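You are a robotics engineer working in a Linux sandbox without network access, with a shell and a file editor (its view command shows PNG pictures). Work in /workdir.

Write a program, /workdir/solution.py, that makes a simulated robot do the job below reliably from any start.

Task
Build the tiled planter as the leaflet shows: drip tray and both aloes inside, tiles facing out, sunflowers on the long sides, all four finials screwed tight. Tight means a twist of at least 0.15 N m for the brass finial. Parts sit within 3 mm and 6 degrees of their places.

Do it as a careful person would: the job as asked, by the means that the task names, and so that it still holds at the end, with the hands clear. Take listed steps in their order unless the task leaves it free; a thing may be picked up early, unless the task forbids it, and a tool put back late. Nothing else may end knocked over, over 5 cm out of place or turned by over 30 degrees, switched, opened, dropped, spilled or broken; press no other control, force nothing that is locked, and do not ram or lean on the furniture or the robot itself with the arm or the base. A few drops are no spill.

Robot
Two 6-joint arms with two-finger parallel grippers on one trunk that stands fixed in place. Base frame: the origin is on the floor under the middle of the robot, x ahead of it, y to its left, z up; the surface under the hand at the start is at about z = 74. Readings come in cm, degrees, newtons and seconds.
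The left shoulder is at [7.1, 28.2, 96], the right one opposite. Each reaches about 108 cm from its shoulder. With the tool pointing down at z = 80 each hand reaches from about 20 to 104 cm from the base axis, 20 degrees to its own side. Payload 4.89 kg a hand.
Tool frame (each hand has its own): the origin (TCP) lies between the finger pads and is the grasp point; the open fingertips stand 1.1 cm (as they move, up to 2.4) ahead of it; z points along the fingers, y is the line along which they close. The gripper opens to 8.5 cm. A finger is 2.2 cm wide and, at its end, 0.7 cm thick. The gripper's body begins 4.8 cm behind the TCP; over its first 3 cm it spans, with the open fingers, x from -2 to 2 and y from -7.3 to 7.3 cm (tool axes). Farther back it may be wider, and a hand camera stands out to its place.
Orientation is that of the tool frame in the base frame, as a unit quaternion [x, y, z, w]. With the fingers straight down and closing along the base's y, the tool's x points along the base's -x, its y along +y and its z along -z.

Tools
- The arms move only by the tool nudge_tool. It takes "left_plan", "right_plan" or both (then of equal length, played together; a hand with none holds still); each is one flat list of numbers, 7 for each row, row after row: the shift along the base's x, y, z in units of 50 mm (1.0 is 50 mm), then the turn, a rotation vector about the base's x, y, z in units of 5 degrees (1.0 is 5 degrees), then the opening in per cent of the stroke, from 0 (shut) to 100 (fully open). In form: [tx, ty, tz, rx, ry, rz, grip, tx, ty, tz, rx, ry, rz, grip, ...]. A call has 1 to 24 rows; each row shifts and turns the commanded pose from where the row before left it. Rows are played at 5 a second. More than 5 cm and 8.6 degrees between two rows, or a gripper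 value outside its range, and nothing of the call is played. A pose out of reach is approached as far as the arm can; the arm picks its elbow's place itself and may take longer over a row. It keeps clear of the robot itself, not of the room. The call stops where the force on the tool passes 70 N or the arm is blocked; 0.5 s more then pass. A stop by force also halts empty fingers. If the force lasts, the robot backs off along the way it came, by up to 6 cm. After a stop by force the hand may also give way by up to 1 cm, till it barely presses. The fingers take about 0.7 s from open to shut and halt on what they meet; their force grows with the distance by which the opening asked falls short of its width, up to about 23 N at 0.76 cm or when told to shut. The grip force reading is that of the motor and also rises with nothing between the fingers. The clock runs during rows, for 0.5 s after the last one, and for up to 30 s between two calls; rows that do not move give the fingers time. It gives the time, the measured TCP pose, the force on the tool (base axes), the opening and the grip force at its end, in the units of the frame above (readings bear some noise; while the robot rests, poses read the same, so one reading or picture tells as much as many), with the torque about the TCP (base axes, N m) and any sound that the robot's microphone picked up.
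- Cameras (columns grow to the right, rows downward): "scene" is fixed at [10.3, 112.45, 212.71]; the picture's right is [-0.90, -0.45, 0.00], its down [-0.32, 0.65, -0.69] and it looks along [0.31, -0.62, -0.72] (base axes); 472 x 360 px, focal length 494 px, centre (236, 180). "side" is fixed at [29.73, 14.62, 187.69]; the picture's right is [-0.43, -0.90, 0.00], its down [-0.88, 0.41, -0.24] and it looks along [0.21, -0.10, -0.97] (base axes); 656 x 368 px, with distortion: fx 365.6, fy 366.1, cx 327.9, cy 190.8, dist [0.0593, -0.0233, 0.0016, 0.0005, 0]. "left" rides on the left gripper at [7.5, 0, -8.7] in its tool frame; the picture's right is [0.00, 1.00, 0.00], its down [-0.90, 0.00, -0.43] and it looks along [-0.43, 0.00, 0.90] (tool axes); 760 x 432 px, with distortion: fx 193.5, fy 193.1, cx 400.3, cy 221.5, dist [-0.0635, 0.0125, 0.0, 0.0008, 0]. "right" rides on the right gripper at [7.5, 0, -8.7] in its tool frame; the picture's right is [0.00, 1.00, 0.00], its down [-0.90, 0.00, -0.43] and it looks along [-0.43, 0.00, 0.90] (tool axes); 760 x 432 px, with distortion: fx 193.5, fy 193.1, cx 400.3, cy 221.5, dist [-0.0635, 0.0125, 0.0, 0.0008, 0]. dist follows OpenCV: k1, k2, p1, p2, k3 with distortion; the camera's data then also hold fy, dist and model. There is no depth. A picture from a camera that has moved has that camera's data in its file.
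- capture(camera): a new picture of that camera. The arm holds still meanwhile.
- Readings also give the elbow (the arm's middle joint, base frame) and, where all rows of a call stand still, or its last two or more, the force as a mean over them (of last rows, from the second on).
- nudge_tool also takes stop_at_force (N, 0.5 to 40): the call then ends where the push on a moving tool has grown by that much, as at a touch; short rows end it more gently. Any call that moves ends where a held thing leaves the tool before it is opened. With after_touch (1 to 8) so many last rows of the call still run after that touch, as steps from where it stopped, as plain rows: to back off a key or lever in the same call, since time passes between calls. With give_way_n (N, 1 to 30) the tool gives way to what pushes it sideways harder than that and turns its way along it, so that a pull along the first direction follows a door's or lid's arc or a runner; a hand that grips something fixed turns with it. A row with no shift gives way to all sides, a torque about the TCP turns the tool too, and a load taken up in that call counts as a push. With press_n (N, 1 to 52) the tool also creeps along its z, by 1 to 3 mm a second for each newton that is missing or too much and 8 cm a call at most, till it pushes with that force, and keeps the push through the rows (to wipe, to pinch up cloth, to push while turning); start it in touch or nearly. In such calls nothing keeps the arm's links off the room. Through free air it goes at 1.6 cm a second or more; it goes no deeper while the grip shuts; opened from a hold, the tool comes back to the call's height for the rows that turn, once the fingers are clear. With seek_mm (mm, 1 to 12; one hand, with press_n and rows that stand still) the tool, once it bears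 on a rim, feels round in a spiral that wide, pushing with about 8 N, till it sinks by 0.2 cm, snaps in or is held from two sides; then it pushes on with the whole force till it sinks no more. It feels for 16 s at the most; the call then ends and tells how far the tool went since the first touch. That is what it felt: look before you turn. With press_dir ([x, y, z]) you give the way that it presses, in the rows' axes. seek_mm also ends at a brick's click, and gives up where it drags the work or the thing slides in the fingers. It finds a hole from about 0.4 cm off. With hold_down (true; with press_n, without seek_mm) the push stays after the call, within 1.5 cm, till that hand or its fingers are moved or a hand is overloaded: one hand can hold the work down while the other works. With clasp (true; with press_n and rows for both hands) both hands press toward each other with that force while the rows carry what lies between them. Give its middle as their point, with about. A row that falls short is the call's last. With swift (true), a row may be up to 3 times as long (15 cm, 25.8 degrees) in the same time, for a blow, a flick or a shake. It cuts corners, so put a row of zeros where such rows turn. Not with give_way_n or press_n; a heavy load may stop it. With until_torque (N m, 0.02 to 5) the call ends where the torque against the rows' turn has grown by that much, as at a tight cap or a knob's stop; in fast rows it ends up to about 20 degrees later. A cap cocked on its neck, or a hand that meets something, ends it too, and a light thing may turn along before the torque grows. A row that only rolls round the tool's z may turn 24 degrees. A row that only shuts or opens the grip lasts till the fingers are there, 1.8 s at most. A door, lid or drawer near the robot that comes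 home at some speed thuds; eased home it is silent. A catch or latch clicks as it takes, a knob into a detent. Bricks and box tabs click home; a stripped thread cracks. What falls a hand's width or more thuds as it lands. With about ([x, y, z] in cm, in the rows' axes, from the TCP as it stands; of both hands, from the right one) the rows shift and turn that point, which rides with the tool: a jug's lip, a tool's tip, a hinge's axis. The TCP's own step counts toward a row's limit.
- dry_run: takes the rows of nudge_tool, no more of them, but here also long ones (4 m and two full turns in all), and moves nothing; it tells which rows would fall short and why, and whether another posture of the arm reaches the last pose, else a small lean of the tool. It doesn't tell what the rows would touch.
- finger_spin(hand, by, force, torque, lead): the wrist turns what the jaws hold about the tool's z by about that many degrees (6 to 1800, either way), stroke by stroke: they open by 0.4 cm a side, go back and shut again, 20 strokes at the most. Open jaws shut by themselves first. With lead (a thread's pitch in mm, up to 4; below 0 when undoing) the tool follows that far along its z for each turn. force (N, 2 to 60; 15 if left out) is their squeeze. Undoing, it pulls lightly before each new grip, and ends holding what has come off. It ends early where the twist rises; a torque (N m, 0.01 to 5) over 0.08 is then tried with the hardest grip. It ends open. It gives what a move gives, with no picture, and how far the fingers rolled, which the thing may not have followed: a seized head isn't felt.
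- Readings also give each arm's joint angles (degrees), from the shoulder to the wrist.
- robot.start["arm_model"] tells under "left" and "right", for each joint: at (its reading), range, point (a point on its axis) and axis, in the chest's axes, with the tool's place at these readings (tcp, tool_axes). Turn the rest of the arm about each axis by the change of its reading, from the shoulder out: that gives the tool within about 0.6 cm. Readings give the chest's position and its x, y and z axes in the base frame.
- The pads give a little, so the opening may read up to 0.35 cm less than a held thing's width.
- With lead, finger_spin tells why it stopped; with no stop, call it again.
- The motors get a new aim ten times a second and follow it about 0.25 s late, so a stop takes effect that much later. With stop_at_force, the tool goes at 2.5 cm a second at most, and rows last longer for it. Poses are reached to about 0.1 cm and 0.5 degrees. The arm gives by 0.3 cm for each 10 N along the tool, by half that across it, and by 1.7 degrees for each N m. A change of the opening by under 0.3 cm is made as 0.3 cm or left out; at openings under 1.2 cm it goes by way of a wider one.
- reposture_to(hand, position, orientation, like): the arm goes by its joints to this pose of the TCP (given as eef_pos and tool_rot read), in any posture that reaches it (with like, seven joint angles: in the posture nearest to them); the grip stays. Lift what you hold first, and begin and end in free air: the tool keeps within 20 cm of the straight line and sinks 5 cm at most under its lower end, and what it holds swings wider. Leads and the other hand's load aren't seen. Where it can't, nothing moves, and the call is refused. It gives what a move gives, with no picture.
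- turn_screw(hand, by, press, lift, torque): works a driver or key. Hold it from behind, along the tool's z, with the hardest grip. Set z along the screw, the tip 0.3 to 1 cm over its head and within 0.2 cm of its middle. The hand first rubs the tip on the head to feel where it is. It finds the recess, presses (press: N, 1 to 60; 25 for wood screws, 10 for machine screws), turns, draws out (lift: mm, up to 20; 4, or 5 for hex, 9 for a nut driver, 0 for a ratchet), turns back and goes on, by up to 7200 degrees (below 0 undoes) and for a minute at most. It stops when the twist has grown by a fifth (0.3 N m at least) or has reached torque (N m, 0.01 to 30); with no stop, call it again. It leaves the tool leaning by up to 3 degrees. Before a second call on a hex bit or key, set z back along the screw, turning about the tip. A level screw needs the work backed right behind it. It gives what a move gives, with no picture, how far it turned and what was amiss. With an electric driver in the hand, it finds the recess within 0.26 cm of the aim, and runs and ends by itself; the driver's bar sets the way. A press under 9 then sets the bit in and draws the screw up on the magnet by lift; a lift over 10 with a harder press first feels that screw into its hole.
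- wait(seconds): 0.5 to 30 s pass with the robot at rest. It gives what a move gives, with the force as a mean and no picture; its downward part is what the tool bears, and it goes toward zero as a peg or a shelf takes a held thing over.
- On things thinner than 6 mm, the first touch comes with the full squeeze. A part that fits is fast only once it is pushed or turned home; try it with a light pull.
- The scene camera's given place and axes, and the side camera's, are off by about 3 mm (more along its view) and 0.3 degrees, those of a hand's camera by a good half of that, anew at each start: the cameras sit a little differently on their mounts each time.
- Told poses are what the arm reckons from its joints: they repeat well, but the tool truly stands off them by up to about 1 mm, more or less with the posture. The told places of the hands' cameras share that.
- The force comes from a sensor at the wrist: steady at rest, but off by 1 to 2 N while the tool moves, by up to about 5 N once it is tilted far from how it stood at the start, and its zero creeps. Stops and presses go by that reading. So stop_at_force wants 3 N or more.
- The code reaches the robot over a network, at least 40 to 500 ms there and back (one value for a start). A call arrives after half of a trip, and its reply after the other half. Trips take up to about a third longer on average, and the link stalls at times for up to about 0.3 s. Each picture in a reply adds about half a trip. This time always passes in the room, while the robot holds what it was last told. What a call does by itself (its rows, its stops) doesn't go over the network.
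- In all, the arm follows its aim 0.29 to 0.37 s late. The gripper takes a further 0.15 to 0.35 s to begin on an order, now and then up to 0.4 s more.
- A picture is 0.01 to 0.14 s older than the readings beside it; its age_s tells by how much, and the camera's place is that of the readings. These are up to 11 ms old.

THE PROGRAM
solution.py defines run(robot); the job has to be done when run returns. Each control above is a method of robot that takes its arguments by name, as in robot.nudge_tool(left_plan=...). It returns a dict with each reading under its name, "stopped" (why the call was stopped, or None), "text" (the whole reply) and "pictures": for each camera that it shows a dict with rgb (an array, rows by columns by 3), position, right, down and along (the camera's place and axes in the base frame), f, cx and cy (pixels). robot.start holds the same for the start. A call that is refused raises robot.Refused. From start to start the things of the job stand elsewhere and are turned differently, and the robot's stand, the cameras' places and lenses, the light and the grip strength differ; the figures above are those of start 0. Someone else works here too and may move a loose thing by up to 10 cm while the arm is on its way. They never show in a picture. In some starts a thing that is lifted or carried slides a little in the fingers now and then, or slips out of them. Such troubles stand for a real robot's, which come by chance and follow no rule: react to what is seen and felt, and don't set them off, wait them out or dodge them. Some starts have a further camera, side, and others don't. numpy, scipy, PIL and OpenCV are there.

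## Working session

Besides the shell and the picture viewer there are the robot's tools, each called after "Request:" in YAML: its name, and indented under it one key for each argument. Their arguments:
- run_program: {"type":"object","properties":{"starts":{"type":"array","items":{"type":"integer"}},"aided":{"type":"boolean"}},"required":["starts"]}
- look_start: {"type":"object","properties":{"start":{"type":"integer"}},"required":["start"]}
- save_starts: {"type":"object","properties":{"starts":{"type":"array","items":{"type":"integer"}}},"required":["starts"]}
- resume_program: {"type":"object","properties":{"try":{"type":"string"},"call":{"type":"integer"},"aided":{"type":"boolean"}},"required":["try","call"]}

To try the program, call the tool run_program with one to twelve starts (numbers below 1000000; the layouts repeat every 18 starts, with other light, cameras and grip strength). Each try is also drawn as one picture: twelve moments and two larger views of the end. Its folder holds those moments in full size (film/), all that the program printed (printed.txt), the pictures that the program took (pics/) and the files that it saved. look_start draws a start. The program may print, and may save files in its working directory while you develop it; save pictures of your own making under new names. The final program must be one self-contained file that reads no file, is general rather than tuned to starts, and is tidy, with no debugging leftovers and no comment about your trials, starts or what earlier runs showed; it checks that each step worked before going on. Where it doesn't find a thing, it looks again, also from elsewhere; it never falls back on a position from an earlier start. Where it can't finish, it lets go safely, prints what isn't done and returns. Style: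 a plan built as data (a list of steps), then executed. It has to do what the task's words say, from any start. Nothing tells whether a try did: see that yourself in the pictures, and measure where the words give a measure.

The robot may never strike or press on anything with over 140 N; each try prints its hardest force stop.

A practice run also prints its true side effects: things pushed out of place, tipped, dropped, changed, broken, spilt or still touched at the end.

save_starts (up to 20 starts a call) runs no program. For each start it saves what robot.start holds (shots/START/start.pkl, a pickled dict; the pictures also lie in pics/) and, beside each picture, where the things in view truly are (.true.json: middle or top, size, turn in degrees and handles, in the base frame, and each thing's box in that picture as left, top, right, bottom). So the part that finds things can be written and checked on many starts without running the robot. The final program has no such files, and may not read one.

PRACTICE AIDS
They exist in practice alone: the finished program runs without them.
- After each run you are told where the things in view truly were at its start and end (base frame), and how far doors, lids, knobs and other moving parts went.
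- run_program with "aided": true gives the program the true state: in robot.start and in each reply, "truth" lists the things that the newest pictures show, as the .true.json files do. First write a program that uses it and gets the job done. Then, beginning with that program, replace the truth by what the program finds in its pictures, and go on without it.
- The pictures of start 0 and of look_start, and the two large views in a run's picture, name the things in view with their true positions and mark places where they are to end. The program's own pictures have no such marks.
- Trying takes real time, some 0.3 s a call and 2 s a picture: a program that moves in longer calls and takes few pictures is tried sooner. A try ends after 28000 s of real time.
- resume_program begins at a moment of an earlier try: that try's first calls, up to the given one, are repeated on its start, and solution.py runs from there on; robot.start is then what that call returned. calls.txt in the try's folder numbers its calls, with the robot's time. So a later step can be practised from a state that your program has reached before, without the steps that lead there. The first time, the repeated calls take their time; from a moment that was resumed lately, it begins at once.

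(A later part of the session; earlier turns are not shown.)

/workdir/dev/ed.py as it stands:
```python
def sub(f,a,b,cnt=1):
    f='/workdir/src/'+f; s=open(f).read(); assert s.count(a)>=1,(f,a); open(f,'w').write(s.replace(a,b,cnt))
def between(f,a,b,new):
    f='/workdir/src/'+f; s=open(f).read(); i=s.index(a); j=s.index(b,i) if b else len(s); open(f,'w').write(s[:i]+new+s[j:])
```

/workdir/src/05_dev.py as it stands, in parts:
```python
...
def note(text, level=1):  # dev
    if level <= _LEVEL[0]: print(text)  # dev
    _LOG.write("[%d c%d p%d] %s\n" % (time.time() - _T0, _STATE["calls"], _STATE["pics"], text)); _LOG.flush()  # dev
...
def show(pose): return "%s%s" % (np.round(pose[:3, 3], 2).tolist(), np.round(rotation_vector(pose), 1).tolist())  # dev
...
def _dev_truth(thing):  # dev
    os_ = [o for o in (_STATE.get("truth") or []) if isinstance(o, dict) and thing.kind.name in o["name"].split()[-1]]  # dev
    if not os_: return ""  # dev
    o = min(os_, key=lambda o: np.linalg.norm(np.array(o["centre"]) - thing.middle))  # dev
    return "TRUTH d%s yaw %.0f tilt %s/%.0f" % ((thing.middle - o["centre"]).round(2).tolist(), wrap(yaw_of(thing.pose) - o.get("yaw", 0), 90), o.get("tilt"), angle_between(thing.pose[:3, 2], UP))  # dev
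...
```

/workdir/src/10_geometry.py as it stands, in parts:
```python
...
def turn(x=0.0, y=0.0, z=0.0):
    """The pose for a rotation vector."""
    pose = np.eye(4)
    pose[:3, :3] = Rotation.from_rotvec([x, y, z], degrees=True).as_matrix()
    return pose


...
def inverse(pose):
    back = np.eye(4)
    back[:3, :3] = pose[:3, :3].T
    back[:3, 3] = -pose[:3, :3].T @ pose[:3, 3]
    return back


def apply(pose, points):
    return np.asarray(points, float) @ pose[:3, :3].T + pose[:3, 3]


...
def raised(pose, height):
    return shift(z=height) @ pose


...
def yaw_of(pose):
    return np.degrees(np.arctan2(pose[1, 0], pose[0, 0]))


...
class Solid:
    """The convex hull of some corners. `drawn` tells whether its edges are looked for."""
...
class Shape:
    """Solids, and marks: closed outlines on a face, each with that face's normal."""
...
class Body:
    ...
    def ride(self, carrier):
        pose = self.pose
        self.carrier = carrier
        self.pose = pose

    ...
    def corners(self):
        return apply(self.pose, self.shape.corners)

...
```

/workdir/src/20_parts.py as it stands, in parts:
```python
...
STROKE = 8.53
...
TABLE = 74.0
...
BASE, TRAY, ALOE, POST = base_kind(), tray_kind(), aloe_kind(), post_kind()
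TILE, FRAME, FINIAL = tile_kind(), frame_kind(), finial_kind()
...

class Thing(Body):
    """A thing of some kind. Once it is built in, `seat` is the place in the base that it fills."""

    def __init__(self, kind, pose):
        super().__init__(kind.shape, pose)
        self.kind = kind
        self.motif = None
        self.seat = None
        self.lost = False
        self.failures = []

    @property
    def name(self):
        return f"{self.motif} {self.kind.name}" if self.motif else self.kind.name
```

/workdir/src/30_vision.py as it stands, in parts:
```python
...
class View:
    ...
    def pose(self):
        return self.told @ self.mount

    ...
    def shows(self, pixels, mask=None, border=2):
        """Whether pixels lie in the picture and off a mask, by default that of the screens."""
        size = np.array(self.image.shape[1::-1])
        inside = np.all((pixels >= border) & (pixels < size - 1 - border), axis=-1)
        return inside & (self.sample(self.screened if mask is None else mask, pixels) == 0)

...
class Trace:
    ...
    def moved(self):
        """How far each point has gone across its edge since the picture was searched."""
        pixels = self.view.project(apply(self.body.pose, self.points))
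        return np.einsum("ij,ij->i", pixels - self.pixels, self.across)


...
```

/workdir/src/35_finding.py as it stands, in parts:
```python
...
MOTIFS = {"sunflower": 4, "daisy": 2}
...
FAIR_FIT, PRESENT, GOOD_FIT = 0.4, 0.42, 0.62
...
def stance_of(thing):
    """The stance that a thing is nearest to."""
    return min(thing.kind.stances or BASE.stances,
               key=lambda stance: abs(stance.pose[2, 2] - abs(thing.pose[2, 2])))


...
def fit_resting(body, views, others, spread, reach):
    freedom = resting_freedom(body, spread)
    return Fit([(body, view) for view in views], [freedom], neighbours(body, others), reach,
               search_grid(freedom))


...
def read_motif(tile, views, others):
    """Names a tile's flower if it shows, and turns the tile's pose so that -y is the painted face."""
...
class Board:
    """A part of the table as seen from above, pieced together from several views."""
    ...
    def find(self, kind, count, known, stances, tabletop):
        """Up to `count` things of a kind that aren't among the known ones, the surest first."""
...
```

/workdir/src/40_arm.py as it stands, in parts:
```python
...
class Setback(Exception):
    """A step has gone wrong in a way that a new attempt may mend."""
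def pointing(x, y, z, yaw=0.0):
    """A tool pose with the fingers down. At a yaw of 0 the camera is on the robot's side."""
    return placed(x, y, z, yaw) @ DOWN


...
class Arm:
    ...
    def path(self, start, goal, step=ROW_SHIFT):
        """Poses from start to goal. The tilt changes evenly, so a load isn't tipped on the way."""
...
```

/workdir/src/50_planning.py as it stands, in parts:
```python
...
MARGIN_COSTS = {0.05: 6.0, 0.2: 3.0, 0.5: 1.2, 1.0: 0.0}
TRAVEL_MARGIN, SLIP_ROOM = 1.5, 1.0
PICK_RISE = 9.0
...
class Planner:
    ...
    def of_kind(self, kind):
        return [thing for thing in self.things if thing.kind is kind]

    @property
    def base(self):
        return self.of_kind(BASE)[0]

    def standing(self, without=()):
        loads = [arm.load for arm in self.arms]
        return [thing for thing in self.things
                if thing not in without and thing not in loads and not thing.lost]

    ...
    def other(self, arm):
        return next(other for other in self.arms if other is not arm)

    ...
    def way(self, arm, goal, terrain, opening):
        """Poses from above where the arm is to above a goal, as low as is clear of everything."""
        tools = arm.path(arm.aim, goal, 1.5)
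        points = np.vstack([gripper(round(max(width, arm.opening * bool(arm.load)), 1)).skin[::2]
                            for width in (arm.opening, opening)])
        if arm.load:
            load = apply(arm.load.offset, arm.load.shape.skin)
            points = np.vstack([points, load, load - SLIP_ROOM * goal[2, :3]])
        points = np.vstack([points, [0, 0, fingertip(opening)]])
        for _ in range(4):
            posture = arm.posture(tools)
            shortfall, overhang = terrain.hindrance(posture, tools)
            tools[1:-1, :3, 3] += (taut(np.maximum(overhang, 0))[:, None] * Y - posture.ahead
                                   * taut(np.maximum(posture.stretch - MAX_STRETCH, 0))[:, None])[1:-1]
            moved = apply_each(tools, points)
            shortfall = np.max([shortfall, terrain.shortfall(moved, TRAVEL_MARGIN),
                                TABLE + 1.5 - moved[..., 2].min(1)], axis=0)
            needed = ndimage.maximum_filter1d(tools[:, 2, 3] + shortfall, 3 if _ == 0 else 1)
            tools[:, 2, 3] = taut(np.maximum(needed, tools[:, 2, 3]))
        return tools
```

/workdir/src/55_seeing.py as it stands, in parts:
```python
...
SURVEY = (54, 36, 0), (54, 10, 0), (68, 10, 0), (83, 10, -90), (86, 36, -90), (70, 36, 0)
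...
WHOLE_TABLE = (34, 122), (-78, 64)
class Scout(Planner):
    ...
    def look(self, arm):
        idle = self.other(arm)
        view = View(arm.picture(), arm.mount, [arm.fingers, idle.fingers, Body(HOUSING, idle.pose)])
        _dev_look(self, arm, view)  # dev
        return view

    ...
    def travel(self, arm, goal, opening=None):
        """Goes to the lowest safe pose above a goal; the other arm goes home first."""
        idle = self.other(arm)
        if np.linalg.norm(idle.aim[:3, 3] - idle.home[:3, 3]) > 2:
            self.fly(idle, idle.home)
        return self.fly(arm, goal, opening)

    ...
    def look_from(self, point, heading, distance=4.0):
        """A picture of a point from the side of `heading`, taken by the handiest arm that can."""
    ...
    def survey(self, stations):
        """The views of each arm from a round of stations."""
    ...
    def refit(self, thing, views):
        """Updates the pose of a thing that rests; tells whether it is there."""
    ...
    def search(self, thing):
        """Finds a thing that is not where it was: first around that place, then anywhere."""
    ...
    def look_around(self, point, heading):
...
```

```bash
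cd /workdir && cat src/55_seeing.py
```

```text
# ---------------------------------------------------------------------------------------------
# Moving about and looking
# ---------------------------------------------------------------------------------------------

# Where each hand looks from first: x, y toward its own side, and yaw toward its own side.
SURVEY = (54, 36, 0), (54, 10, 0), (68, 10, 0), (83, 10, -90), (86, 36, -90), (70, 36, 0)
SECOND_SURVEY = (48, 24, 50), (62, 0, -50), (76, 20, 120), (76, 32, -140), (60, 30, 130)
SURVEY_HEIGHT = 104.0
WHOLE_TABLE = (34, 122), (-78, 64)


class Scout(Planner):
    """Moves the hands clear of everything, and keeps track of the things by their cameras."""

    def look(self, arm):
        idle = self.other(arm)
        view = View(arm.picture(), arm.mount, [arm.fingers, idle.fingers, Body(HOUSING, idle.pose)])
        _dev_look(self, arm, view)  # dev
        return view

    def move(self, arm, poses):
        stopped = arm.play(poses)
        self.check_grip(arm)
        if stopped:
            raise Setback(f"the {arm.name} arm was stopped: {stopped}")

    def check_grip(self, arm):
        if arm.load and arm.opening < arm.grasp.width - min(0.6 * arm.grasp.width, 0.9):
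            thing, arm.load = arm.load, None
            thing.ride(None)
            thing.lost = True
            raise Setback(f"the {thing.name} slipped out of the fingers")

    def travel(self, arm, goal, opening=None):
        """Goes to the lowest safe pose above a goal; the other arm goes home first."""
        idle = self.other(arm)
        if np.linalg.norm(idle.aim[:3, 3] - idle.home[:3, 3]) > 2:
            self.fly(idle, idle.home)
        return self.fly(arm, goal, opening)

    def fly(self, arm, goal, opening=None):
        way = self.way(arm, goal, self.terrain(), opening or arm.grip)
        if way[0, 2, 3] > arm.aim[2, 3] + 0.3:
            self.move(arm, arm.path(arm.aim, way[0], 2.0)[1:])
        arm.grip = opening or arm.grip
        self.move(arm, way[::-2][::-1])
        return way[-1]

    def look_from(self, point, heading, distance=4.0):
        """A picture of a point from the side of `heading`, taken by the handiest arm that can."""
        terrain, poses = self.terrain(), []
        for aside in (0, 30, -30, 60, -60):
            for far in (distance, distance - 4, distance - 8):
                spot = point + apply(turn(z=heading + aside), far * X)
                tool = pointing(*spot[:2], TABLE + 14, heading + aside + 180)
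                tool = raised(tool, max(terrain.shortfall(apply(tool, gripper(STROKE).skin), 2.0), 0))
                poses += [(abs(aside) / 10 + distance - far + self.comfort(arm, tool[None], terrain, 1)[0]
                           + np.linalg.norm(arm.aim[:3, 3] - spot) / 15, arm, tool)
                          for arm in self.arms if not arm.load]
        cost, arm, tool = min(poses, key=lambda entry: entry[0])
        if np.isinf(cost):
            return []
        self.travel(arm, tool, STROKE)
        return [self.look(arm)]

    def survey(self, stations):
        """The views of each arm from a round of stations."""
        views = {}
        for arm in self.arms:
            for x, y, yaw in stations:
                goal = pointing(x, arm.side * y, SURVEY_HEIGHT, arm.side * yaw)
                if self.tabletop:
                    self.travel(arm, goal, STROKE)
                else:
                    self.move(arm, arm.path(arm.aim, goal)[1:])
                views[self.look(arm)] = arm
            self.move(arm, arm.path(arm.aim, arm.home)[1:])
        return views

    def find_parts(self):
        """Maps the table, looking again from other places if parts are missing."""
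        self.things, self.tabletop = [], None
        for arm in self.arms:
            arm.grip = STROKE
            self.move(arm, arm.path(arm.aim, raised(arm.aim, max(SURVEY_HEIGHT - arm.aim[2, 3], 0))))
        self.move(self.arms[1], self.arms[1].path(self.arms[1].aim, self.arms[1].home)[1:])
        self.overview = self.survey(SURVEY)
        board = Board(self.overview, *WHOLE_TABLE)
        self.tabletop, self.things = Tabletop(board), board.find_leaflet()
        for attempt in range(2):
            for kind, count in INVENTORY:
                self.things += board.find(kind, count - len(self.of_kind(kind)), self.things,
                                          kind.stances[:1 + attempt], self.tabletop)
                if kind is TILE and not self.of_kind(RACK) and len(self.of_kind(TILE)) == count:
                    self.things.append(rack_under(self.of_kind(TILE)))
            self.tabletop.find_clutter(board, self.things)
            missing = [kind.name for kind, count in INVENTORY if len(self.of_kind(kind)) < count]
            if not missing:
                return
            if not attempt:
                self.overview.update(self.survey(SECOND_SURVEY))
        raise Setback(f"not found: {', '.join(missing)}")

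    def calibrate(self):
        """Finds how each camera sits on its hand, from views all around one spot."""
        for arm in self.arms[::-1]:
            spot = self.base.middle
            toward = unit((arm.shoulder - spot) * (1, 1, 0))
            spot = spot + toward * max(4 - arm.slack(np.r_[spot[:2], 98]), 0)
            heading = np.degrees(np.arctan2(-toward[1], -toward[0])) + 10 * arm.side
            views = []
            for yaw, height in ((-120, 17), (-40, 23), (40, 17), (120, 23)):
                self.travel(arm, pointing(*spot[:2], TABLE + height, heading - arm.side * yaw))
                views.append(self.look(arm))
            near = [thing for thing in self.things if thing.kind not in (LEAFLET, RACK, ALOE)
                    and np.linalg.norm(thing.middle - spot) < 14 + thing.shape.radius]
            for thing in near:
                fit_resting(thing, views, self.things, 0.3, (10, 4, 2))
            self.overview.update(dict.fromkeys(views, arm))
            own = [view for view, taker in self.overview.items() if taker is arm]
            fit = Fit([(thing, view) for thing in near for view in views],
                      [Freedom([arm, *own], "mount", [0.17, 0.17, 0.3] + [0.2] * 3)]
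                      + [resting_freedom(thing, 0.3) for thing in near], self.things, (5, 3, 2))
            note(f"mount {arm.name} {show(arm.mount)} {fit.score:.2f} doubt {fit.doubt[:6].round(3)} {[t.name for t in near]}")  # dev
            if fit.score < FAIR_FIT:
                raise Setback(f"the {arm.name} camera could not be calibrated")
        for thing in self.standing(self.of_kind(LEAFLET)):
            self.refit(thing, best_views(thing, self.overview, 4), wide=False)
        self.overview.clear()

    def read_tiles(self):
        """Looks at both faces of the tiles whose flower has not shown yet."""
        for tile in self.of_kind(TILE):
            for side in (-90, 90):
                if not tile.motif:
                    views = self.look_from(tile.middle, yaw_of(tile.pose) + side)
                    for each in self.of_kind(TILE):
                        if not each.motif:
                            read_motif(each, views, self.things)
        motifs = [tile.motif for tile in self.of_kind(TILE)]
        if any(motifs.count(motif) != count for motif, count in MOTIFS.items()):
            for tile in self.of_kind(TILE):
                tile.motif = None
            raise Setback("the flowers on the tiles could not be told apart")

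    def refit(self, thing, views):
        """Updates the pose of a thing that rests; tells whether it is there."""
        others = neighbours(thing, self.things)
        if thing is self.base:
            return self.refit_base(views)
        stance = stance_of(thing)
        turns = [about(thing.middle, turn(z=stance.period * k / stance.starts))
                 for k in range(stance.starts)]
        for offsets, enough in (([0], GOOD_FIT), ([-0.7, 0, 0.7], PRESENT)):
            trials = [Thing(thing.kind, shift(x, y) @ pose @ thing.pose)
                      for x, y in lattice(offsets, offsets) for pose in turns]
            score, best = best_guess(trials, views, others, 0.3, (10, 4, 2))
            note(f"  refit {thing.name} {show(best.pose)} moved {show(inverse(thing.pose) @ best.pose)} score {score:.2f} {_dev_truth(best)}", 2)  # dev
            if score > enough:
                thing.pose = best.pose
                return True
        return False

    def refit_base(self, views):
        """Updates the base's pose from its own edges and those of the parts that it carries."""
        base, before = self.base, self.base.pose
        pairs = [(thing, view) for view in views for thing in self.things
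                 if thing is base or thing.carrier is base and thing.kind not in (ALOE, TRAY)]
        for offsets, enough in (([0], GOOD_FIT - 0.1), ([-0.6, 0, 0.6], PRESENT)):
            results = []
            for x, y in lattice(offsets, offsets):
                base.pose = shift(x, y) @ before
                freedom = resting_freedom(base, 0.25, sway=0.08)
                fit = Fit(pairs, [freedom], self.things, (9, 4, 2), search_grid(freedom))
                results.append((fit.score, *base.middle, yaw_of(base.pose)))
            score, x, y, z, yaw = max(results)
            base.pose = placed(x, y, TABLE, yaw) if score > enough else before
            note(f"  base {show(base.pose)} moved {show(inverse(before) @ base.pose)} z {z - TABLE - 6.15:.2f} score {score:.2f} support {fit.support:.0f} {_dev_truth(base)}", 2)  # dev
            if score > enough:
                return True
        return False

    def refit_load(self, arm, view):
        """Updates how a held thing lies between the pads, in case it has slid."""
        thing, before = arm.load, arm.load.offset
        pads = shift(z=fingertip(arm.opening) - 0.7)
        results = []
        for slide, twist, reach in ((0.03, 0.4, (3, 2)), (0.3, 4.0, (14, 6, 3, 2))):
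            thing.offset = before
            freedom = Freedom([thing], "offset", [slide, 0.02, slide, 0.3, twist, 0.3], pads)
            steps = lattice(*[np.linspace(-2, 2, 9) if free else [0] for free in (1, 0, 1, 0, 1, 0)])
            fit = Fit([(thing, view)], [freedom], (), reach, steps if slide > 0.1 else None)
            results.append((fit.score, thing.offset))
            note(f"  hold {thing.name} {show(inverse(pads) @ thing.offset @ inverse(before) @ pads)} foot {(thing.offset - before)[:3, 3].round(2)} score {fit.score:.2f} support {fit.support:.0f} {_dev_truth(thing)}", 2)  # dev
        (firm_score, _), (loose_score, loose) = results
        thing.offset = before

    def search(self, thing):
        """Finds a thing that is not where it was: first around that place, then anywhere."""
        middle, others = thing.middle, self.standing([thing])
        thing.lost = True
        stances = thing.kind.stances
        views = [view for heading in (180, 60, -60) for view in self.look_around(middle, heading)]
        reach = 15 + thing.shape.radius
        area = [(max(at - reach, low), min(at + reach, high))
                for at, (low, high) in zip(middle, WHOLE_TABLE)]
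        found = Board(views, *area).find(thing.kind, 1, others, stances, self.tabletop)
        if not found:
            board = Board(self.survey(SURVEY), *WHOLE_TABLE)
            found = board.find(thing.kind, 1, others, stances, self.tabletop)
        if not found:
            raise Setback(f"the {thing.name} was not found again")
        thing.ride(None)
        thing.pose, thing.lost = found[0].pose, False
        note(f"found {thing.name} at {show(thing.pose)} {_dev_truth(thing)}")  # dev

    def look_around(self, point, heading):
        arm = max(self.arms, key=lambda arm: min(arm.slack(point + 22 * UP), 10)
                  - np.linalg.norm(arm.aim[:3, 3] - point) / 10)
        spot = np.r_[point[:2], TABLE + 24]
        spot[1] = max(spot[1], self.tabletop.wall + 22)
        spot += unit((arm.shoulder - spot) * (1, 1, 0)) * max(2 - arm.slack(spot), 0)
        self.travel(arm, pointing(*spot, heading + 180), STROKE)
        return [self.look(arm)]
```

```bash
cd /workdir && cat src/60_work.py src/70_plan.py
```

```text
# ---------------------------------------------------------------------------------------------
# Handling the parts
# ---------------------------------------------------------------------------------------------

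HOVER = 1.6
THREAD_LENGTH, THREAD_PITCH, TWIST = 0.65, 1.0, 0.22


class Builder(Scout):
    """Carries out the steps of the plan."""

    def take(self, thing, goal, detour):
        """Picks a thing up; returns the place on its way to the goal that this grasp serves."""
        leg = None
        for _ in range(8):
            if thing.lost:
                self.search(thing)
            leg = leg or self.route(thing, goal, detour)
            if not leg.pick:
                raise Setback(f"there is no way to bring the {thing.name} to its place")
            arm, hand = leg.pick.arm, leg.pick.hand
            note(f"take {thing.name} {show(thing.pose)} {arm.name} lean {lean_of(thing.pose @ hand):.0f} cost {leg.cost:.1f} to {show(leg.place.pose)}")  # dev
            expected = thing.pose @ hand
            hover = self.travel(arm, expected, approach_opening(leg.pick.grasp))
            if not self.refit(thing, [self.look(arm)]):
                thing.lost, leg = True, None
                continue
            tool = thing.pose @ hand
            change = inverse(expected) @ tool
            off, turned_by = np.linalg.norm(change[:3, 3]), np.linalg.norm(rotation_vector(change))
            if off > 0.4 or turned_by > 5:
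                leg = None
            elif off < 0.2 and turned_by < 2.5:
                self.grasp(thing, leg.pick, hover[2, 3])
                return leg.place
        raise Setback(f"the {thing.name} could not be located well enough")

    def grasp(self, thing, option, height):
        arm, tool = option.arm, thing.pose @ option.hand
        arm.settle(raised(tool, height - tool[2, 3]))
        if arm.lower(tool, 0.6, TOUCH) > 0.2:
            raise Setback(f"the fingers met something on their way to the {thing.name}")
        arm.set_grip(0.0)
        note(f"  grasp opening {arm.opening} of {option.grasp.width} err {show(inverse(tool) @ arm.pose)} F {arm.reading('ft_force')}", 2)  # dev
        if abs(arm.opening - option.grasp.width) > 0.3:
            arm.set_grip(approach_opening(option.grasp))
            raise Setback(f"the fingers missed the {thing.name}")
        error = inverse(arm.pose) @ tool
        arm.load, arm.grasp = thing, option.grasp
        thing.carrier, thing.seat = arm, None
        thing.offset = (shift(error[0, 3], 0, error[2, 3]) @ turn(y=rotation_vector(error)[1])
                        @ inverse(option.hand))

    def put_option(self, arm, place):
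        held = arm.grasp._replace(pose=inverse(arm.load.offset))
        options = self.options(place, self.terrain(), release_opening, place.entry + 2, [held], [arm])
        return next(iter(options.values()), None)

    def line_up(self, arm, place):
        """Holds the load right above a place; returns the tool's pose at the end of the way down."""
        for _ in range(5):
            option = self.put_option(arm, place)
            if not option:
                raise Setback(f"the {arm.load.name} can't be set down as it is held")
            alike = option.hand @ arm.load.offset
            expected = place.pose @ option.hand
            self.travel(arm, expected)
            view = self.look(arm)
            self.refit_load(arm, view)
            if place.carrier and not self.refit(place.carrier, [view]):
                place.carrier.lost = True
                raise Setback(f"the {place.carrier.name} is not where it was")
            tool = place.pose @ alike @ inverse(arm.load.offset)
            change = inverse(expected) @ tool
            if np.linalg.norm(change[:3, 3]) < 0.25 and np.linalg.norm(rotation_vector(change)) < 2:
                arm.settle(raised(tool, place.entry + HOVER))
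                return raised(tool, option.drop)
        raise Setback(f"the {arm.load.name} could not be lined up")

    def insert(self, arm, place):
        """Lowers the load into a place, feeling for the way in if it lands on an edge."""
        tool = self.line_up(arm, place)
        if not place.entry:
            arm.load.lost = arm.lower(raised(tool, -0.15), 1.5, TOUCH) > 0.8
            return
        inside = max(tool[2, 3], arm.aim[2, 3] - HOVER - 0.45)
        for feel in (False, True):
            if feel:
                arm.play([arm.aim] * 3, press_n=6, seek_mm=3, press_dir=[0, 0, -1])
                note(f"  seek {arm.link.readings['stopped']} lateral {(arm.pose - tool)[:3, 3].round(2)}")  # dev
            if arm.aim[2, 3] > inside + 0.3:
                arm.lower(raised(arm.aim, inside - arm.aim[2, 3]), 1.2, TOUCH)
            if arm.aim[2, 3] < inside + 0.2:
                arm.lower(raised(arm.aim, tool[2, 3] - arm.aim[2, 3] - 0.15), 0.6, PUSH)
            self.check_grip(arm)
            left = arm.pose[2, 3] - tool[2, 3]
            note(f"  insert {arm.load.name} left {left:.2f} lateral {(arm.pose - tool)[:2, 3].round(2)} F {arm.reading('ft_force')} {_dev_truth(arm.load)}", 1 if left > 0.3 else 2)  # dev
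            if left < min(0.55 * place.entry, 0.45 + 0.2 * place.entry):
                return
        raise Setback(f"the {arm.load.name} does not go in")

    def release(self, arm, place):
        thing = arm.load
        arm.set_grip(release_opening(arm.grasp))
        alike = min(thing.kind.turns, key=lambda alike: np.linalg.norm(place.pose @ alike - thing.pose))
        arm.load, thing.carrier = None, place.carrier if place.carrier is self.base else None
        thing.pose = place.pose @ alike

    def bring(self, thing, goal, detour=False):
        """Moves a thing till it is held at a goal, and returns the arm that holds it there."""
        for _ in range(4):
            place = self.take(thing, goal, detour)
            arm = thing.carrier
            self.insert(arm, place)
            if place is goal:
                return arm
            self.release(arm, place)
            if detour:
                return None
        raise Setback(f"the {thing.name} could not be brought to its place")

    def set_down(self, arm):
        """Puts whatever a hand holds on a free place."""
        thing = arm.load
        here = Place(thing.kind, placed(*thing.pose[:2, 3], TABLE, yaw_of(thing.pose)))
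        if arm.grasp.sags:
            arm.lower(raised(arm.aim, -2.0), 2.0, PUSH)
            self.release(arm, here)
            return
        stations = self.stations(thing, here, self.terrain())
        place = next((place for _, place in zip(range(200), stations) if self.put_option(arm, place)), None)
        if not place:
            raise Setback(f"there is no room to put the {thing.name} down")
        self.insert(arm, place)
        self.release(arm, place)
        thing.lost = True

    def recover(self):
        """Empties the hands, and finds what is lost."""
        for arm in self.arms:
            if arm.load:
                self.set_down(arm)
        for thing in self.things:
            if thing.lost:
                self.search(thing)

    def place_of(self, seat):
        return Place(seat.kind, seat.pose, self.base, seat.entry, seat.drop, seat.lean)

    def prepare_site(self):
        """Clears a place that the hands can reach, and slides the base there."""
        self.reserved = self.site()
        site = Place(BASE, self.reserved[-1])
        for thing in self.standing([self.base]):
            if thing.kind.grasps and self.intrudes(thing, self.reserved):
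                goal = self.place_of(next(seat for seat in SEATS if seat.kind is thing.kind))
                goal.carrier = site
                self.bring(thing, goal, detour=True)
        if np.linalg.norm(site.corners - self.base.corners, axis=1).max() > 1:
            self.take(self.base, site, False)
            arm = self.base.carrier
            sweep = self.sweep(self.base.pose, site.pose, 20)
            tools = [raised(pose, SLIDE_HEIGHT) @ inverse(self.base.offset) for pose in sweep]
            self.move(arm, arm.path(arm.aim, tools[0], 0.2)[1:])
            self.move(arm, tools)
            arm.lower(raised(arm.aim, -SLIDE_HEIGHT), SLIDE_HEIGHT, PUSH)
            self.release(arm, site)
            self.fly(arm, raised(arm.aim, 8), STROKE)
            self.base.lost = not self.refit_base([self.look(arm)])
            if self.base.lost or np.linalg.norm(self.base.middle - site.middle) > 1.0:
                raise Setback("the base did not arrive at its site")
        self.reserved = [self.base.pose]

    def supply(self, seat):
        """The loose part that is easiest to bring to a seat."""
        place = self.place_of(seat)
        loose = [thing for thing in self.of_kind(seat.kind)
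                 if thing.seat is None and thing.motif == seat.motif]
        return min(loose, key=lambda thing: min(self.direct(thing, place).cost, 30)
                   + np.linalg.norm(thing.middle - place.middle) / 20)

    def fit_part(self, seat):
        thing, place = self.supply(seat), self.place_of(seat)
        arm = self.bring(thing, place)
        self.release(arm, place)
        self.confirm(thing, seat, arm)

    def screw_on(self, seat):
        finial = self.supply(seat)
        start = self.place_of(seat._replace(pose=raised(seat.pose, THREAD_LENGTH)))
        arm = self.bring(finial, start)
        for _ in range(5):
            stopped = arm.command("finger_spin", hand=arm.name, by=720, lead=THREAD_PITCH,
                                  torque=TWIST, force=15)
            note(f"  spin {stopped} z {arm.pose[2, 3] - self.base.pose[2, 3]:.2f}")  # dev
            if stopped:
                break
        self.release(arm, self.place_of(seat))
        if not stopped or "twist" not in stopped:
            raise Setback("the finial did not come tight")
        self.confirm(finial, seat, arm)

    def misfit(self, thing, views):
        """How far a built-in part is from its seat, in cm and degrees; inf if it isn't seen."""
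        seated = thing.offset
        if not self.refit_base(views):
            return np.inf, np.inf
        axes = shift(*apply(seated, thing.shape.middle))
        spread = [0.12, 0.12, 0.25, 1.2, 1.2, 2.0]
        fit = Fit([(thing, view) for view in views], [Freedom([thing], "offset", spread, axes)],
                  neighbours(thing, self.things), (6, 3, 2))
        error, thing.offset = inverse(axes) @ thing.offset @ inverse(seated) @ axes, seated
        note(f"  misfit {thing.name} {show(error)} score {fit.score:.2f} support {fit.support:.0f} doubt {fit.doubt.round(2)} {_dev_truth(thing)}", 2)  # dev
        if fit.score < PRESENT:
            return np.inf, np.inf
        return np.linalg.norm(error[:3, 3]), np.linalg.norm(rotation_vector(error))

    def confirm(self, thing, seat, arm):
        """Checks in new pictures that a part sits in its seat."""
        self.fly(arm, raised(arm.aim, 2), max(arm.grip, 5.0))
        views = [self.look(arm)]
        if seat.motif:
            views += self.look_from(thing.middle, yaw_of(thing.pose) - 90)
            note(f"  paint {paint_shares(thing.pose, views, neighbours(thing, self.things)).round(2)}", 2)  # dev
        self.misfit(thing, views)
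        thing.seat = seat

    def stand_clear(self):
        for arm in self.arms:
            self.fly(arm, arm.home)
# ---------------------------------------------------------------------------------------------
# The plan
# ---------------------------------------------------------------------------------------------

FRAME_SEAT = PLATE_TOP + POST_HEIGHT
FINIAL_SEAT = FRAME_SEAT + FRAME_HEIGHT

# A part's place in the base's axes; the last four fields are those of a Place.
Seat = namedtuple("Seat", "kind pose entry drop lean motif", defaults=(0.0, MAX_LEAN, None))

SEATS = [
    Seat(TRAY, shift(z=PLATE_TOP), SILL_TOP - PLATE_TOP),
    *[Seat(ALOE, shift(4.6 * side, 0, PLATE_TOP + TRAY_FLOOR), 1.25) for side in SIDES],
    *[Seat(POST, shift(x, y, PLATE_TOP), (ROD_TOP if x else MIDDLE_ROD_TOP) - PLATE_TOP, 2.5)
      for x, y in RODS],
    *[Seat(TILE, placed(i * ROD_X / 2, j * ROD_Y, SILL_TOP, 90 + 90 * j), FRAME_SEAT - SILL_TOP, 2.0,
           25, "sunflower") for j in SIDES for i in SIDES],
    *[Seat(TILE, placed(side * ROD_X, 0, SILL_TOP, 90 * side), FRAME_SEAT - SILL_TOP, 2.0, 25, "daisy")
      for side in SIDES],
    Seat(FRAME, shift(z=FRAME_SEAT), ROD_TOP - FRAME_SEAT, 1.5),
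    *[Seat(FINIAL, shift(x, y, FINIAL_SEAT), ROD_TOP - FINIAL_SEAT - THREAD_LENGTH, 0.0, 8)
      for x, y in CORNER_RODS],
]

Step = namedtuple("Step", "name action arguments", defaults=((),))

PLAN = [
    Step("find the parts", Builder.find_parts),
    Step("calibrate the cameras", Builder.calibrate),
    Step("tell the tiles apart", Builder.read_tiles),
    Step("stand the base within reach", Builder.prepare_site),
    *[Step(f"fit the {seat.motif or ''} {seat.kind.name}".replace("  ", " "), Builder.fit_part, (seat,))
      for seat in SEATS if seat.kind is not FINIAL],
    *[Step("screw on a finial", Builder.screw_on, (seat,)) for seat in SEATS if seat.kind is FINIAL],
    Step("stand clear", Builder.stand_clear),
]
ATTEMPTS = 4


def carry_out(builder, step):
    for _ in range(ATTEMPTS):
        try:
            builder.recover()
            step.action(builder, *step.arguments)
            return True
        except Setback as setback:
            print(f"{step.name}: {setback}"[:110])
            note(f"SETBACK {step.name}: {setback}", 9)  # dev
    return False


def run(robot):
    link = Link(robot)
    if "resume" in _CFG: link.readings = pickle.load(open("/workdir/runs/%s/step%02d.pkl" % _CFG["resume"], "rb"))["read"]  # dev
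    builder = Builder([Arm(link, name) for name in ("left", "right")])
    first = _dev_resume(builder)  # dev
    for number, step in enumerate(PLAN):
        if number < first: continue  # dev
        if not _dev_step(builder, number, step): return  # dev
        if not carry_out(builder, step):
            print("Not done:", "; ".join(left.name for left in PLAN[number:]))
            return
    print("The planter is built.")
```

```bash
cd /workdir/dev && cat ed.py lib.py lg.sh build.py p1.py f1.py; ls ../runs; du -sh ../runs; df -h /workdir | tail -1
```

```text
def sub(f,a,b,cnt=1):
    f='/workdir/src/'+f; s=open(f).read(); assert s.count(a)>=1,(f,a); open(f,'w').write(s.replace(a,b,cnt))
def between(f,a,b,new):
    f='/workdir/src/'+f; s=open(f).read(); i=s.index(a); j=s.index(b,i) if b else len(s); open(f,'w').write(s[:i]+new+s[j:])
import sys,time,glob,json; sys.path.insert(0,'/workdir/dev')
from ld import *
for _f in sorted(glob.glob('/workdir/src/*.py')): exec(compile(open(_f).read(),_f,'exec'))
def tool(r,h=None):
    h=h or r['cam']; T=shift(*r['read'][h+'_eef_pos']); T[:3,:3]=Rotation.from_quat(r['read'][h+'_tool_rot']).as_matrix(); return T
def views(run,pat,mount=None):
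    vs=[]
    for r in load(run,pat):
        v=View(r['pic'],mount,[Body(gripper(round(r['read'][r['cam']+'_opening'],1)),tool(r))]); v.cam=r['cam']; vs.append(v)
    return vs
def rname(i): return ('011_start%d' if i<9 else '012_start%d')%i
def truth(i):
    t={}
    for f in glob.glob(f'/workdir/shots/{i}/pics/*.true.json'):
        for o in json.load(open(f))['things']: t[(o['name'],tuple(o['centre']))]=o
    return list(t.values())
def draw(v,bodies,S=4,pad=15,others=(),crop=True):
    tr=[Trace(b,v,2,[o for o in others if o is not b]) for b in bodies]; px=np.vstack([t.pixels for t in tr])
    if not len(px): return np.zeros((8,8,3),np.uint8)
    lo=np.maximum(px.min(0)-pad,0).astype(int); hi=(px.max(0)+pad).astype(int)
    if not crop: lo=np.array([0,0]); hi=np.array([760,432])
    im=up(v.rgb[lo[1]:hi[1],lo[0]:hi[0]],S)
    for p in px: cv2.circle(im,tuple(np.round(((p-lo+.5)*S-.5)*8).astype(int)),5,(0,255,255),-1,cv2.LINE_AA,3)
    return im
import pickle as _pk
from PIL import Image as _Im
class _FakeArm:
    def __init__(s,name,read,rec):
        s.name=name; s.read=read; s.aim,s.grip,s.mount=rec[:3]; s.load=None; s.grasp=None
    @property
    def pose(s):
        T=shift(*s.read[s.name+'_eef_pos']); T[:3,:3]=Rotation.from_quat(s.read[s.name+'_tool_rot']).as_matrix(); return T
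    @property
    def opening(s): return float(np.clip(s.read[s.name+'_opening'],0,STROKE))
    @property
    def bodies(s): return [Body(gripper(round(s.opening, 1)), s.pose), Body(HOUSING, s.pose)]
def look(run,n):
    """returns (builder-like, arm, view, dump) for look n of a run"""
    d=_pk.load(open(f'/workdir/runs/{run}/look{n:04d}.pkl','rb'))
    fs=sorted(glob.glob(f'/workdir/runs/{run}/pics/*_{d["cam"]}.png'))
    told,focal,centre,lens=d['view']
    best=None
    for f in fs:
        j=json.load(open(f[:-4]+'.json')); e=np.linalg.norm(np.array(j['position'])-told[:3,3])+1e-4*abs(int(f.split('/')[-1].split('_')[0])-n)
        if best is None or e<best[0]: best=(e,f)
    rgb=np.array(_Im.open(best[1]).convert('RGB'))
    arms=[_FakeArm(nm,d['read'],r) for nm,r in zip(('left','right'),d['arms'])]
    b=Builder(arms); _dev_load(b,d)
    arm=arms[d['cam']=='right']
    pic={'rgb':rgb,'right':told[:3,0],'down':told[:3,1],'along':told[:3,2],'position':told[:3,3],'f':focal[0],'fy':focal[1],'cx':centre[0]+.5,'cy':centre[1]+.5,'dist':lens}
    v=View(pic,arm.mount,[x for a in arms for x in a.bodies]); v.file=best[1]
    _STATE['truth']=d.get('truth')
    return b,arm,v,d
#!/bin/sh
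# lg.sh run [from] [to] : compact log without commands and search candidates
grep -v '^\[[0-9]* c[0-9]* p[0-9]*\]    ' /workdir/runs/$1/log.txt | sed -e 's/; the commanded pose is now the measured one//; s/doubt \[[^]]*\]//; s/^\[[0-9]* c\([0-9]*\) p[0-9]*\]/\1/; s/, /,/g; s/support [0-9]* //; s/-0\.0\([],]\)/0\1/g; s/\([[,]\)0\.0\([],]\)/\10\2/g; s/\([[,]\)0\.0\([],]\)/\10\2/g' | cut -c1-${W:-170} | sed -n "${2:-1},${3:-400}p"
import glob,sys,re
final='final' in sys.argv
extra=[a for a in sys.argv[1:] if a.endswith('.py')]
parts=[]
for f in sorted(glob.glob('/workdir/src/*.py'))+extra:
    s=open(f).read()
    if final: s='\n'.join(l for l in s.split('\n') if not l.endswith('# dev'))
    if s.strip(): parts.append(s.strip('\n'))
cfg=[a for a in sys.argv[1:] if a.startswith('{')]
if cfg and not final: parts.append('_CFG.update(%s)'%cfg[0])
open('/workdir/solution.py','w').write('\n\n\n'.join(parts)+'\n')
from lib import *
from lib import _LEVEL
KIND={k.name:k for k in(BASE,TRAY,ALOE,POST,TILE,FRAME,FINIAL,RACK,LEAFLET)}
class R: Refused=Exception
def world(i):
    r=R(); r.start=pickle.load(open(f'/workdir/shots/{i}/start.pkl','rb')); link=Link(r)
    P=Planner([Arm(link,n) for n in('left','right')])
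    th,top=pickle.load(open(f'/workdir/dev/world{i}.pkl','rb'))
    P.tabletop=Tabletop.__new__(Tabletop); P.tabletop.__dict__=top
    for n,p,m in th:
        t=Thing(KIND[n],p); t.motif=m; P.things.append(t)
    ts=sorted(P.of_kind(TILE),key=lambda t:t.middle[0])
    for t,m in zip(ts,'SDSSDS'): t.motif={'S':'sunflower','D':'daisy'}[m]
    return P
def bring(P,t,goal,out,once=False):
    for k in range(4):
        t0=time.time(); leg=P.route(t,goal,detour=once)
        if not leg.pick: out.append('NONE:%s@%s'%(t.name,t.middle[:2].round())); t.pose=goal.pose; return
        arm=leg.pick.arm; tool=t.pose@leg.pick.hand
        put=P.options(leg.place,P.terrain([t]),release_opening,leg.place.entry+2,[leg.pick.grasp],[arm])[arm,0]
        if VERB or leg.place is not goal or leg.cost>7.5 and t.kind not in(TILE,ALOE,FINIAL) or leg.cost>12: out.append('%s:%s%d>%d%s c%.0f%s%s'%(t.kind.name[:3],arm.name[0].upper(),lean_of(tool),lean_of(leg.place.pose@put.hand),'' if leg.place is goal else '@%d,%d'%tuple(leg.place.middle[:2]),leg.cost,' d%.1f'%put.drop if put.drop else '',' %.0fs'%(time.time()-t0) if time.time()-t0>4 else ''))
        t.pose=leg.place.pose
        if leg.place is goal or once: return
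VERB='-v' in sys.argv
if __name__=='__main__':
  for i in [int(a) for a in sys.argv[1:] if a.isdigit()]:
    t0=time.time(); P=world(i); out=[]; _LEVEL[0]=0
    base=P.of_kind(BASE)[0]; P.reserved=P.site(); site=P.reserved[-1]
    out.append('site %s/%d (%.0fs)'%((site-base.pose)[:2,3].round(1),wrap(yaw_of(site)-yaw_of(base.pose)),time.time()-t0))
    for t in P.standing([base]):
        if P.intrudes(t,P.reserved):
            seat=next((s for s in SEATS if s.kind is t.kind),None)
            if seat is None: out.append('FIXED '+t.name); continue
            goal=Place(seat.kind,site@seat.pose,None,*seat[2:5]); out.append('|clear'); 
            bp=base.pose; bring(P,t,goal,out,True)
    if np.abs(site-base.pose).max()>.1: out.append('|'); bring(P,base,Place(BASE,site),out)
    P.reserved=[base.pose]
    for s in SEATS:
        goal=Place(s.kind,s.pose,base,*s[2:5])
        t=min((t for t in P.of_kind(s.kind) if t.seat is None and t.motif==s.motif),key=lambda t:min(P.direct(t,goal).cost,50)+np.linalg.norm(t.middle-goal.middle)/20)
        bring(P,t,goal,out); t.seat=s
    print(i,'%.0fs'%(time.time()-t0),'; '.join(out),flush=True)
from lib import *
ims=[]
for i in map(int,sys.argv[1:]):
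    vs=views(rname(i),'sv'); B=Board(vs,(34,122),(-78,64)); top=Tabletop(B); known=B.find_leaflet(); T=truth(i); t=time.time(); out=[]
    for kind,n in INVENTORY:
        f=B.find(kind,n,known,kind.stances[:1],top); known+=f
        if kind is TILE: known.append(rack_under(f))
        e=[]
        for th in f:
            os=[o for o in T if kind.name in o['name'].split()[-1]]
            if not os: e.append('%.0f,%.0f,%.0f'%(*th.middle[:2],yaw_of(th.pose))); continue
            o=min(os,key=lambda o:np.linalg.norm(np.array(o['centre'][:2])-th.middle[:2])); d=np.linalg.norm(np.array(o['centre'][:2])-th.middle[:2])
            dy=wrap(yaw_of(th.pose)-o['yaw'],{'post':90,'tile':360,'aloe':1e-3}.get(kind.name,180))
            if d>.5 or abs(dy)>8 or (kind is TILE and th.motif!=o['name'].split()[0]): e.append('BAD%.1f/%.0f/%s'%(d,dy,th.motif))
        if len(f)<n or e: out.append('%s %d/%d %s'%(kind.name,len(f),n,' '.join(e)))
    top.find_clutter(B,known)
    print(i,'%.0fs'%(time.time()-t),'end %.1f'%top.wall,'; '.join(out))
    pickle.dump(([(th.kind.name,th.pose,th.motif) for th in known],top.__dict__),open(f'/workdir/dev/world{i}.pkl','wb'))

002_start0
003_start0
004_start0
005_start0
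006_start0
007_start0
008_start0
009_start0
009_start1
009_start2
009_start3
009_start4
009_start5
009_start6
009_start7
009_start8
010_start10
010_start11
010_start12
010_start13
010_start14
010_start15
010_start16
010_start17
010_start9
011_start0
011_start1
011_start2
011_start3
011_start4
011_start5
011_start6
011_start7
011_start8
012_start10
012_start11
012_start12
012_start13
012_start14
012_start15
012_start16
012_start17
012_start9
013_start0
014_start0
015_start19
015_start20
015_start21
015_start22
015_start23
015_start24
015_start25
015_start26
015_start27
015_start28
015_start29
015_start30
2.0G	../runs
/dev/vda        252G  3.5G   78G   5% /
```

```bash
cd /workdir/dev && cat > e1.py <<'EOF'
from ed import *
# ---- seeing
sub('55_seeing.py','''    def refit(self, thing, views):
        """Updates the pose of a thing that rests; tells whether it is there."""''','''    def refit(self, thing, views, wide=True):
        """Updates the pose of a thing that rests; tells whether it is there."""''')
sub('55_seeing.py','''                 for k in range(stance.starts)]
        for offsets, enough in (([0], GOOD_FIT), ([-0.7, 0, 0.7], PRESENT)):''','''                 for k in range(stance.starts)]
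        rounds = (([0], GOOD_FIT), ([-0.7, 0, 0.7], PRESENT)) if wide else (([0], PRESENT),)
        for offsets, enough in rounds:''')
sub('55_seeing.py','''            thing.ride(None)
            thing.lost = True
            raise Setback(f"the {thing.name} slipped''','''            thing.ride(None)
            thing.pose = raised(thing.pose, TABLE - thing.corners[:, 2].min())
            thing.lost = True
            raise Setback(f"the {thing.name} slipped''')
sub('55_seeing.py','''            for thing in near:
                fit_resting(thing, views, self.things, 0.3, (10, 4, 2))
''','''            scores = [fit_resting(thing, views, self.things, 0.3, (10, 4, 2)).score for thing in near]
            note(f"near {[(t.kind.name, round(s, 2)) for t, s in zip(near, scores)]}")  # dev
            near = [thing for thing, score in zip(near, scores) if score > FAIR_FIT - 0.1]
            if self.base not in near:
                self.base.lost = True
                raise Setback("the base is not where it was")
''')
between('55_seeing.py','    def read_tiles(self):','    def refit(self','''    def read_tile(self, tile):
        """Looks at the faces of a standing tile till its flower shows."""
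        for side, distance in ((-90, 4), (90, 4), (-90, 8), (90, 8)):
            if not tile.motif:
                views = self.look_from(tile.middle, yaw_of(tile.pose) + side, distance)
                for each in self.of_kind(TILE):
                    if not each.motif:
                        read_motif(each, views, self.things)

    def read_tiles(self):
        for tile in self.of_kind(TILE):
            self.read_tile(tile)
        motifs = [tile.motif for tile in self.of_kind(TILE)]
        if any(motifs.count(motif) != count for motif, count in MOTIFS.items()):
            for tile in self.of_kind(TILE):
                tile.motif = None
            raise Setback("the flowers on the tiles could not be told apart")

''')
between('55_seeing.py','    def search(self, thing):','    def look_around','''    def search(self, thing):
        """Finds a thing that is not where it was: first around that place, then anywhere."""
        thing.lost = True
        middle, kind = thing.middle, thing.kind
        parts = self.riders(thing)
        if parts:
            solids = [Solid(apply(inverse(thing.pose) @ part.pose, solid.corners), solid.drawn)
                      for part in [thing, *parts] for solid in part.shape.solids]
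            kind = kind._replace(shape=Shape(solids), stances=[kind.stances[0]._replace(period=360)])
        known = [other for other in self.standing(parts) if not other.lost]
        views = [self.look_around(middle, heading) for heading in (180, 60, -60)]
        reach = 15 + thing.shape.radius
        area = [(max(at - reach, low), min(at + reach, high))
                for at, (low, high) in zip(middle, WHOLE_TABLE)]
        found = (Board(views, *area).find(kind, 1, known, kind.stances, self.tabletop)
                 or Board(self.survey(SURVEY), *WHOLE_TABLE).find(kind, 1, known, kind.stances,
                                                                  self.tabletop))
        if not found:
            raise Setback(f"the {thing.name} was not found again")
        thing.ride(None)
        thing.pose = (nearest_alike(thing.kind, found[0].pose, thing.pose) if parts
                      else found[0].pose)
        thing.lost = False
        note(f"found {thing.name} at {show(thing.pose)} {_dev_truth(thing)}")  # dev
        if kind is TILE and not found[0].motif and stance_of(thing) is not TILE.stances[0]:
            thing.pose = thing.pose @ turn(z=180 * (thing.pose[2, 1] < 0))
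        elif kind is TILE:
            thing.motif = found[0].motif
            self.read_tile(thing)

''')
sub('55_seeing.py','''        self.travel(arm, pointing(*spot, heading + 180), STROKE)
        return [self.look(arm)]''','''        self.travel(arm, pointing(*spot, heading + 180), STROKE)
        return self.look(arm)''')
sub('55_seeing.py','''        pairs = [(thing, view) for view in views for thing in self.things
                 if thing is base or thing.carrier is base and thing.kind not in (ALOE, TRAY)]''','''        parts = [part for part in self.riders(base) if part.seat and part.kind not in (ALOE, TRAY)]
        pairs = [(thing, view) for view in views for thing in [base, *parts]]''')
# ---- planning
sub('50_planning.py','''        return [thing for thing in self.things
                if thing not in without and thing not in loads and not thing.lost]
''','''        return [thing for thing in self.things if thing not in without and thing not in loads]

    def riders(self, carrier):
        return [thing for thing in self.things if thing.carrier is carrier]
''')
sub('50_planning.py','''TRAVEL_MARGIN, SLIP_ROOM = 1.5, 1.0''','''TRAVEL_MARGIN, SLIP_ROOM, CRUISE = 1.5, 1.0, 14.0''')
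sub('50_planning.py','''        """Poses from above where the arm is to above a goal, as low as is clear of everything."""
        tools = arm.path(arm.aim, goal, 1.5)
''','''        """Poses from above where the arm is to above a goal, clear of everything. Away from its
        ends the way also clears any part that may have been moved since it was seen."""
        tools = arm.path(arm.aim, goal, 1.5)
        ends = np.linalg.norm(tools[:, None, :2, 3] - tools[[0, -1], :2, 3], axis=-1).min(1)
        floor = TABLE + np.minimum(TRAVEL_MARGIN + 1.2 * ends, CRUISE)
''')
sub('50_planning.py','''        for _ in range(4):
            posture = arm.posture(tools)''','''        for window in (3, 1, 1, 1):
            posture = arm.posture(tools)''')
sub('50_planning.py','''                                TABLE + 1.5 - moved[..., 2].min(1)], axis=0)
            needed = ndimage.maximum_filter1d(tools[:, 2, 3] + shortfall, 3 if _ == 0 else 1)
''','''                                TABLE + TRAVEL_MARGIN - moved[..., 2].min(1)], axis=0)
            needed = np.maximum(ndimage.maximum_filter1d(tools[:, 2, 3] + shortfall, window),
                                tools[:, 2, 3] + floor - moved[..., 2].min(1))
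''')
sub('20_parts.py','''class Thing(Body):''','''def nearest_alike(kind, pose, near):
    """Of the poses that look like `pose`, the one that is turned most like `near`."""
    return max((pose @ alike for alike in kind.turns),
               key=lambda alike: np.trace(alike[:3, :3].T @ near[:3, :3]))


class Thing(Body):''')
EOF
python3 e1.py && echo ok
```

```text
ok
```

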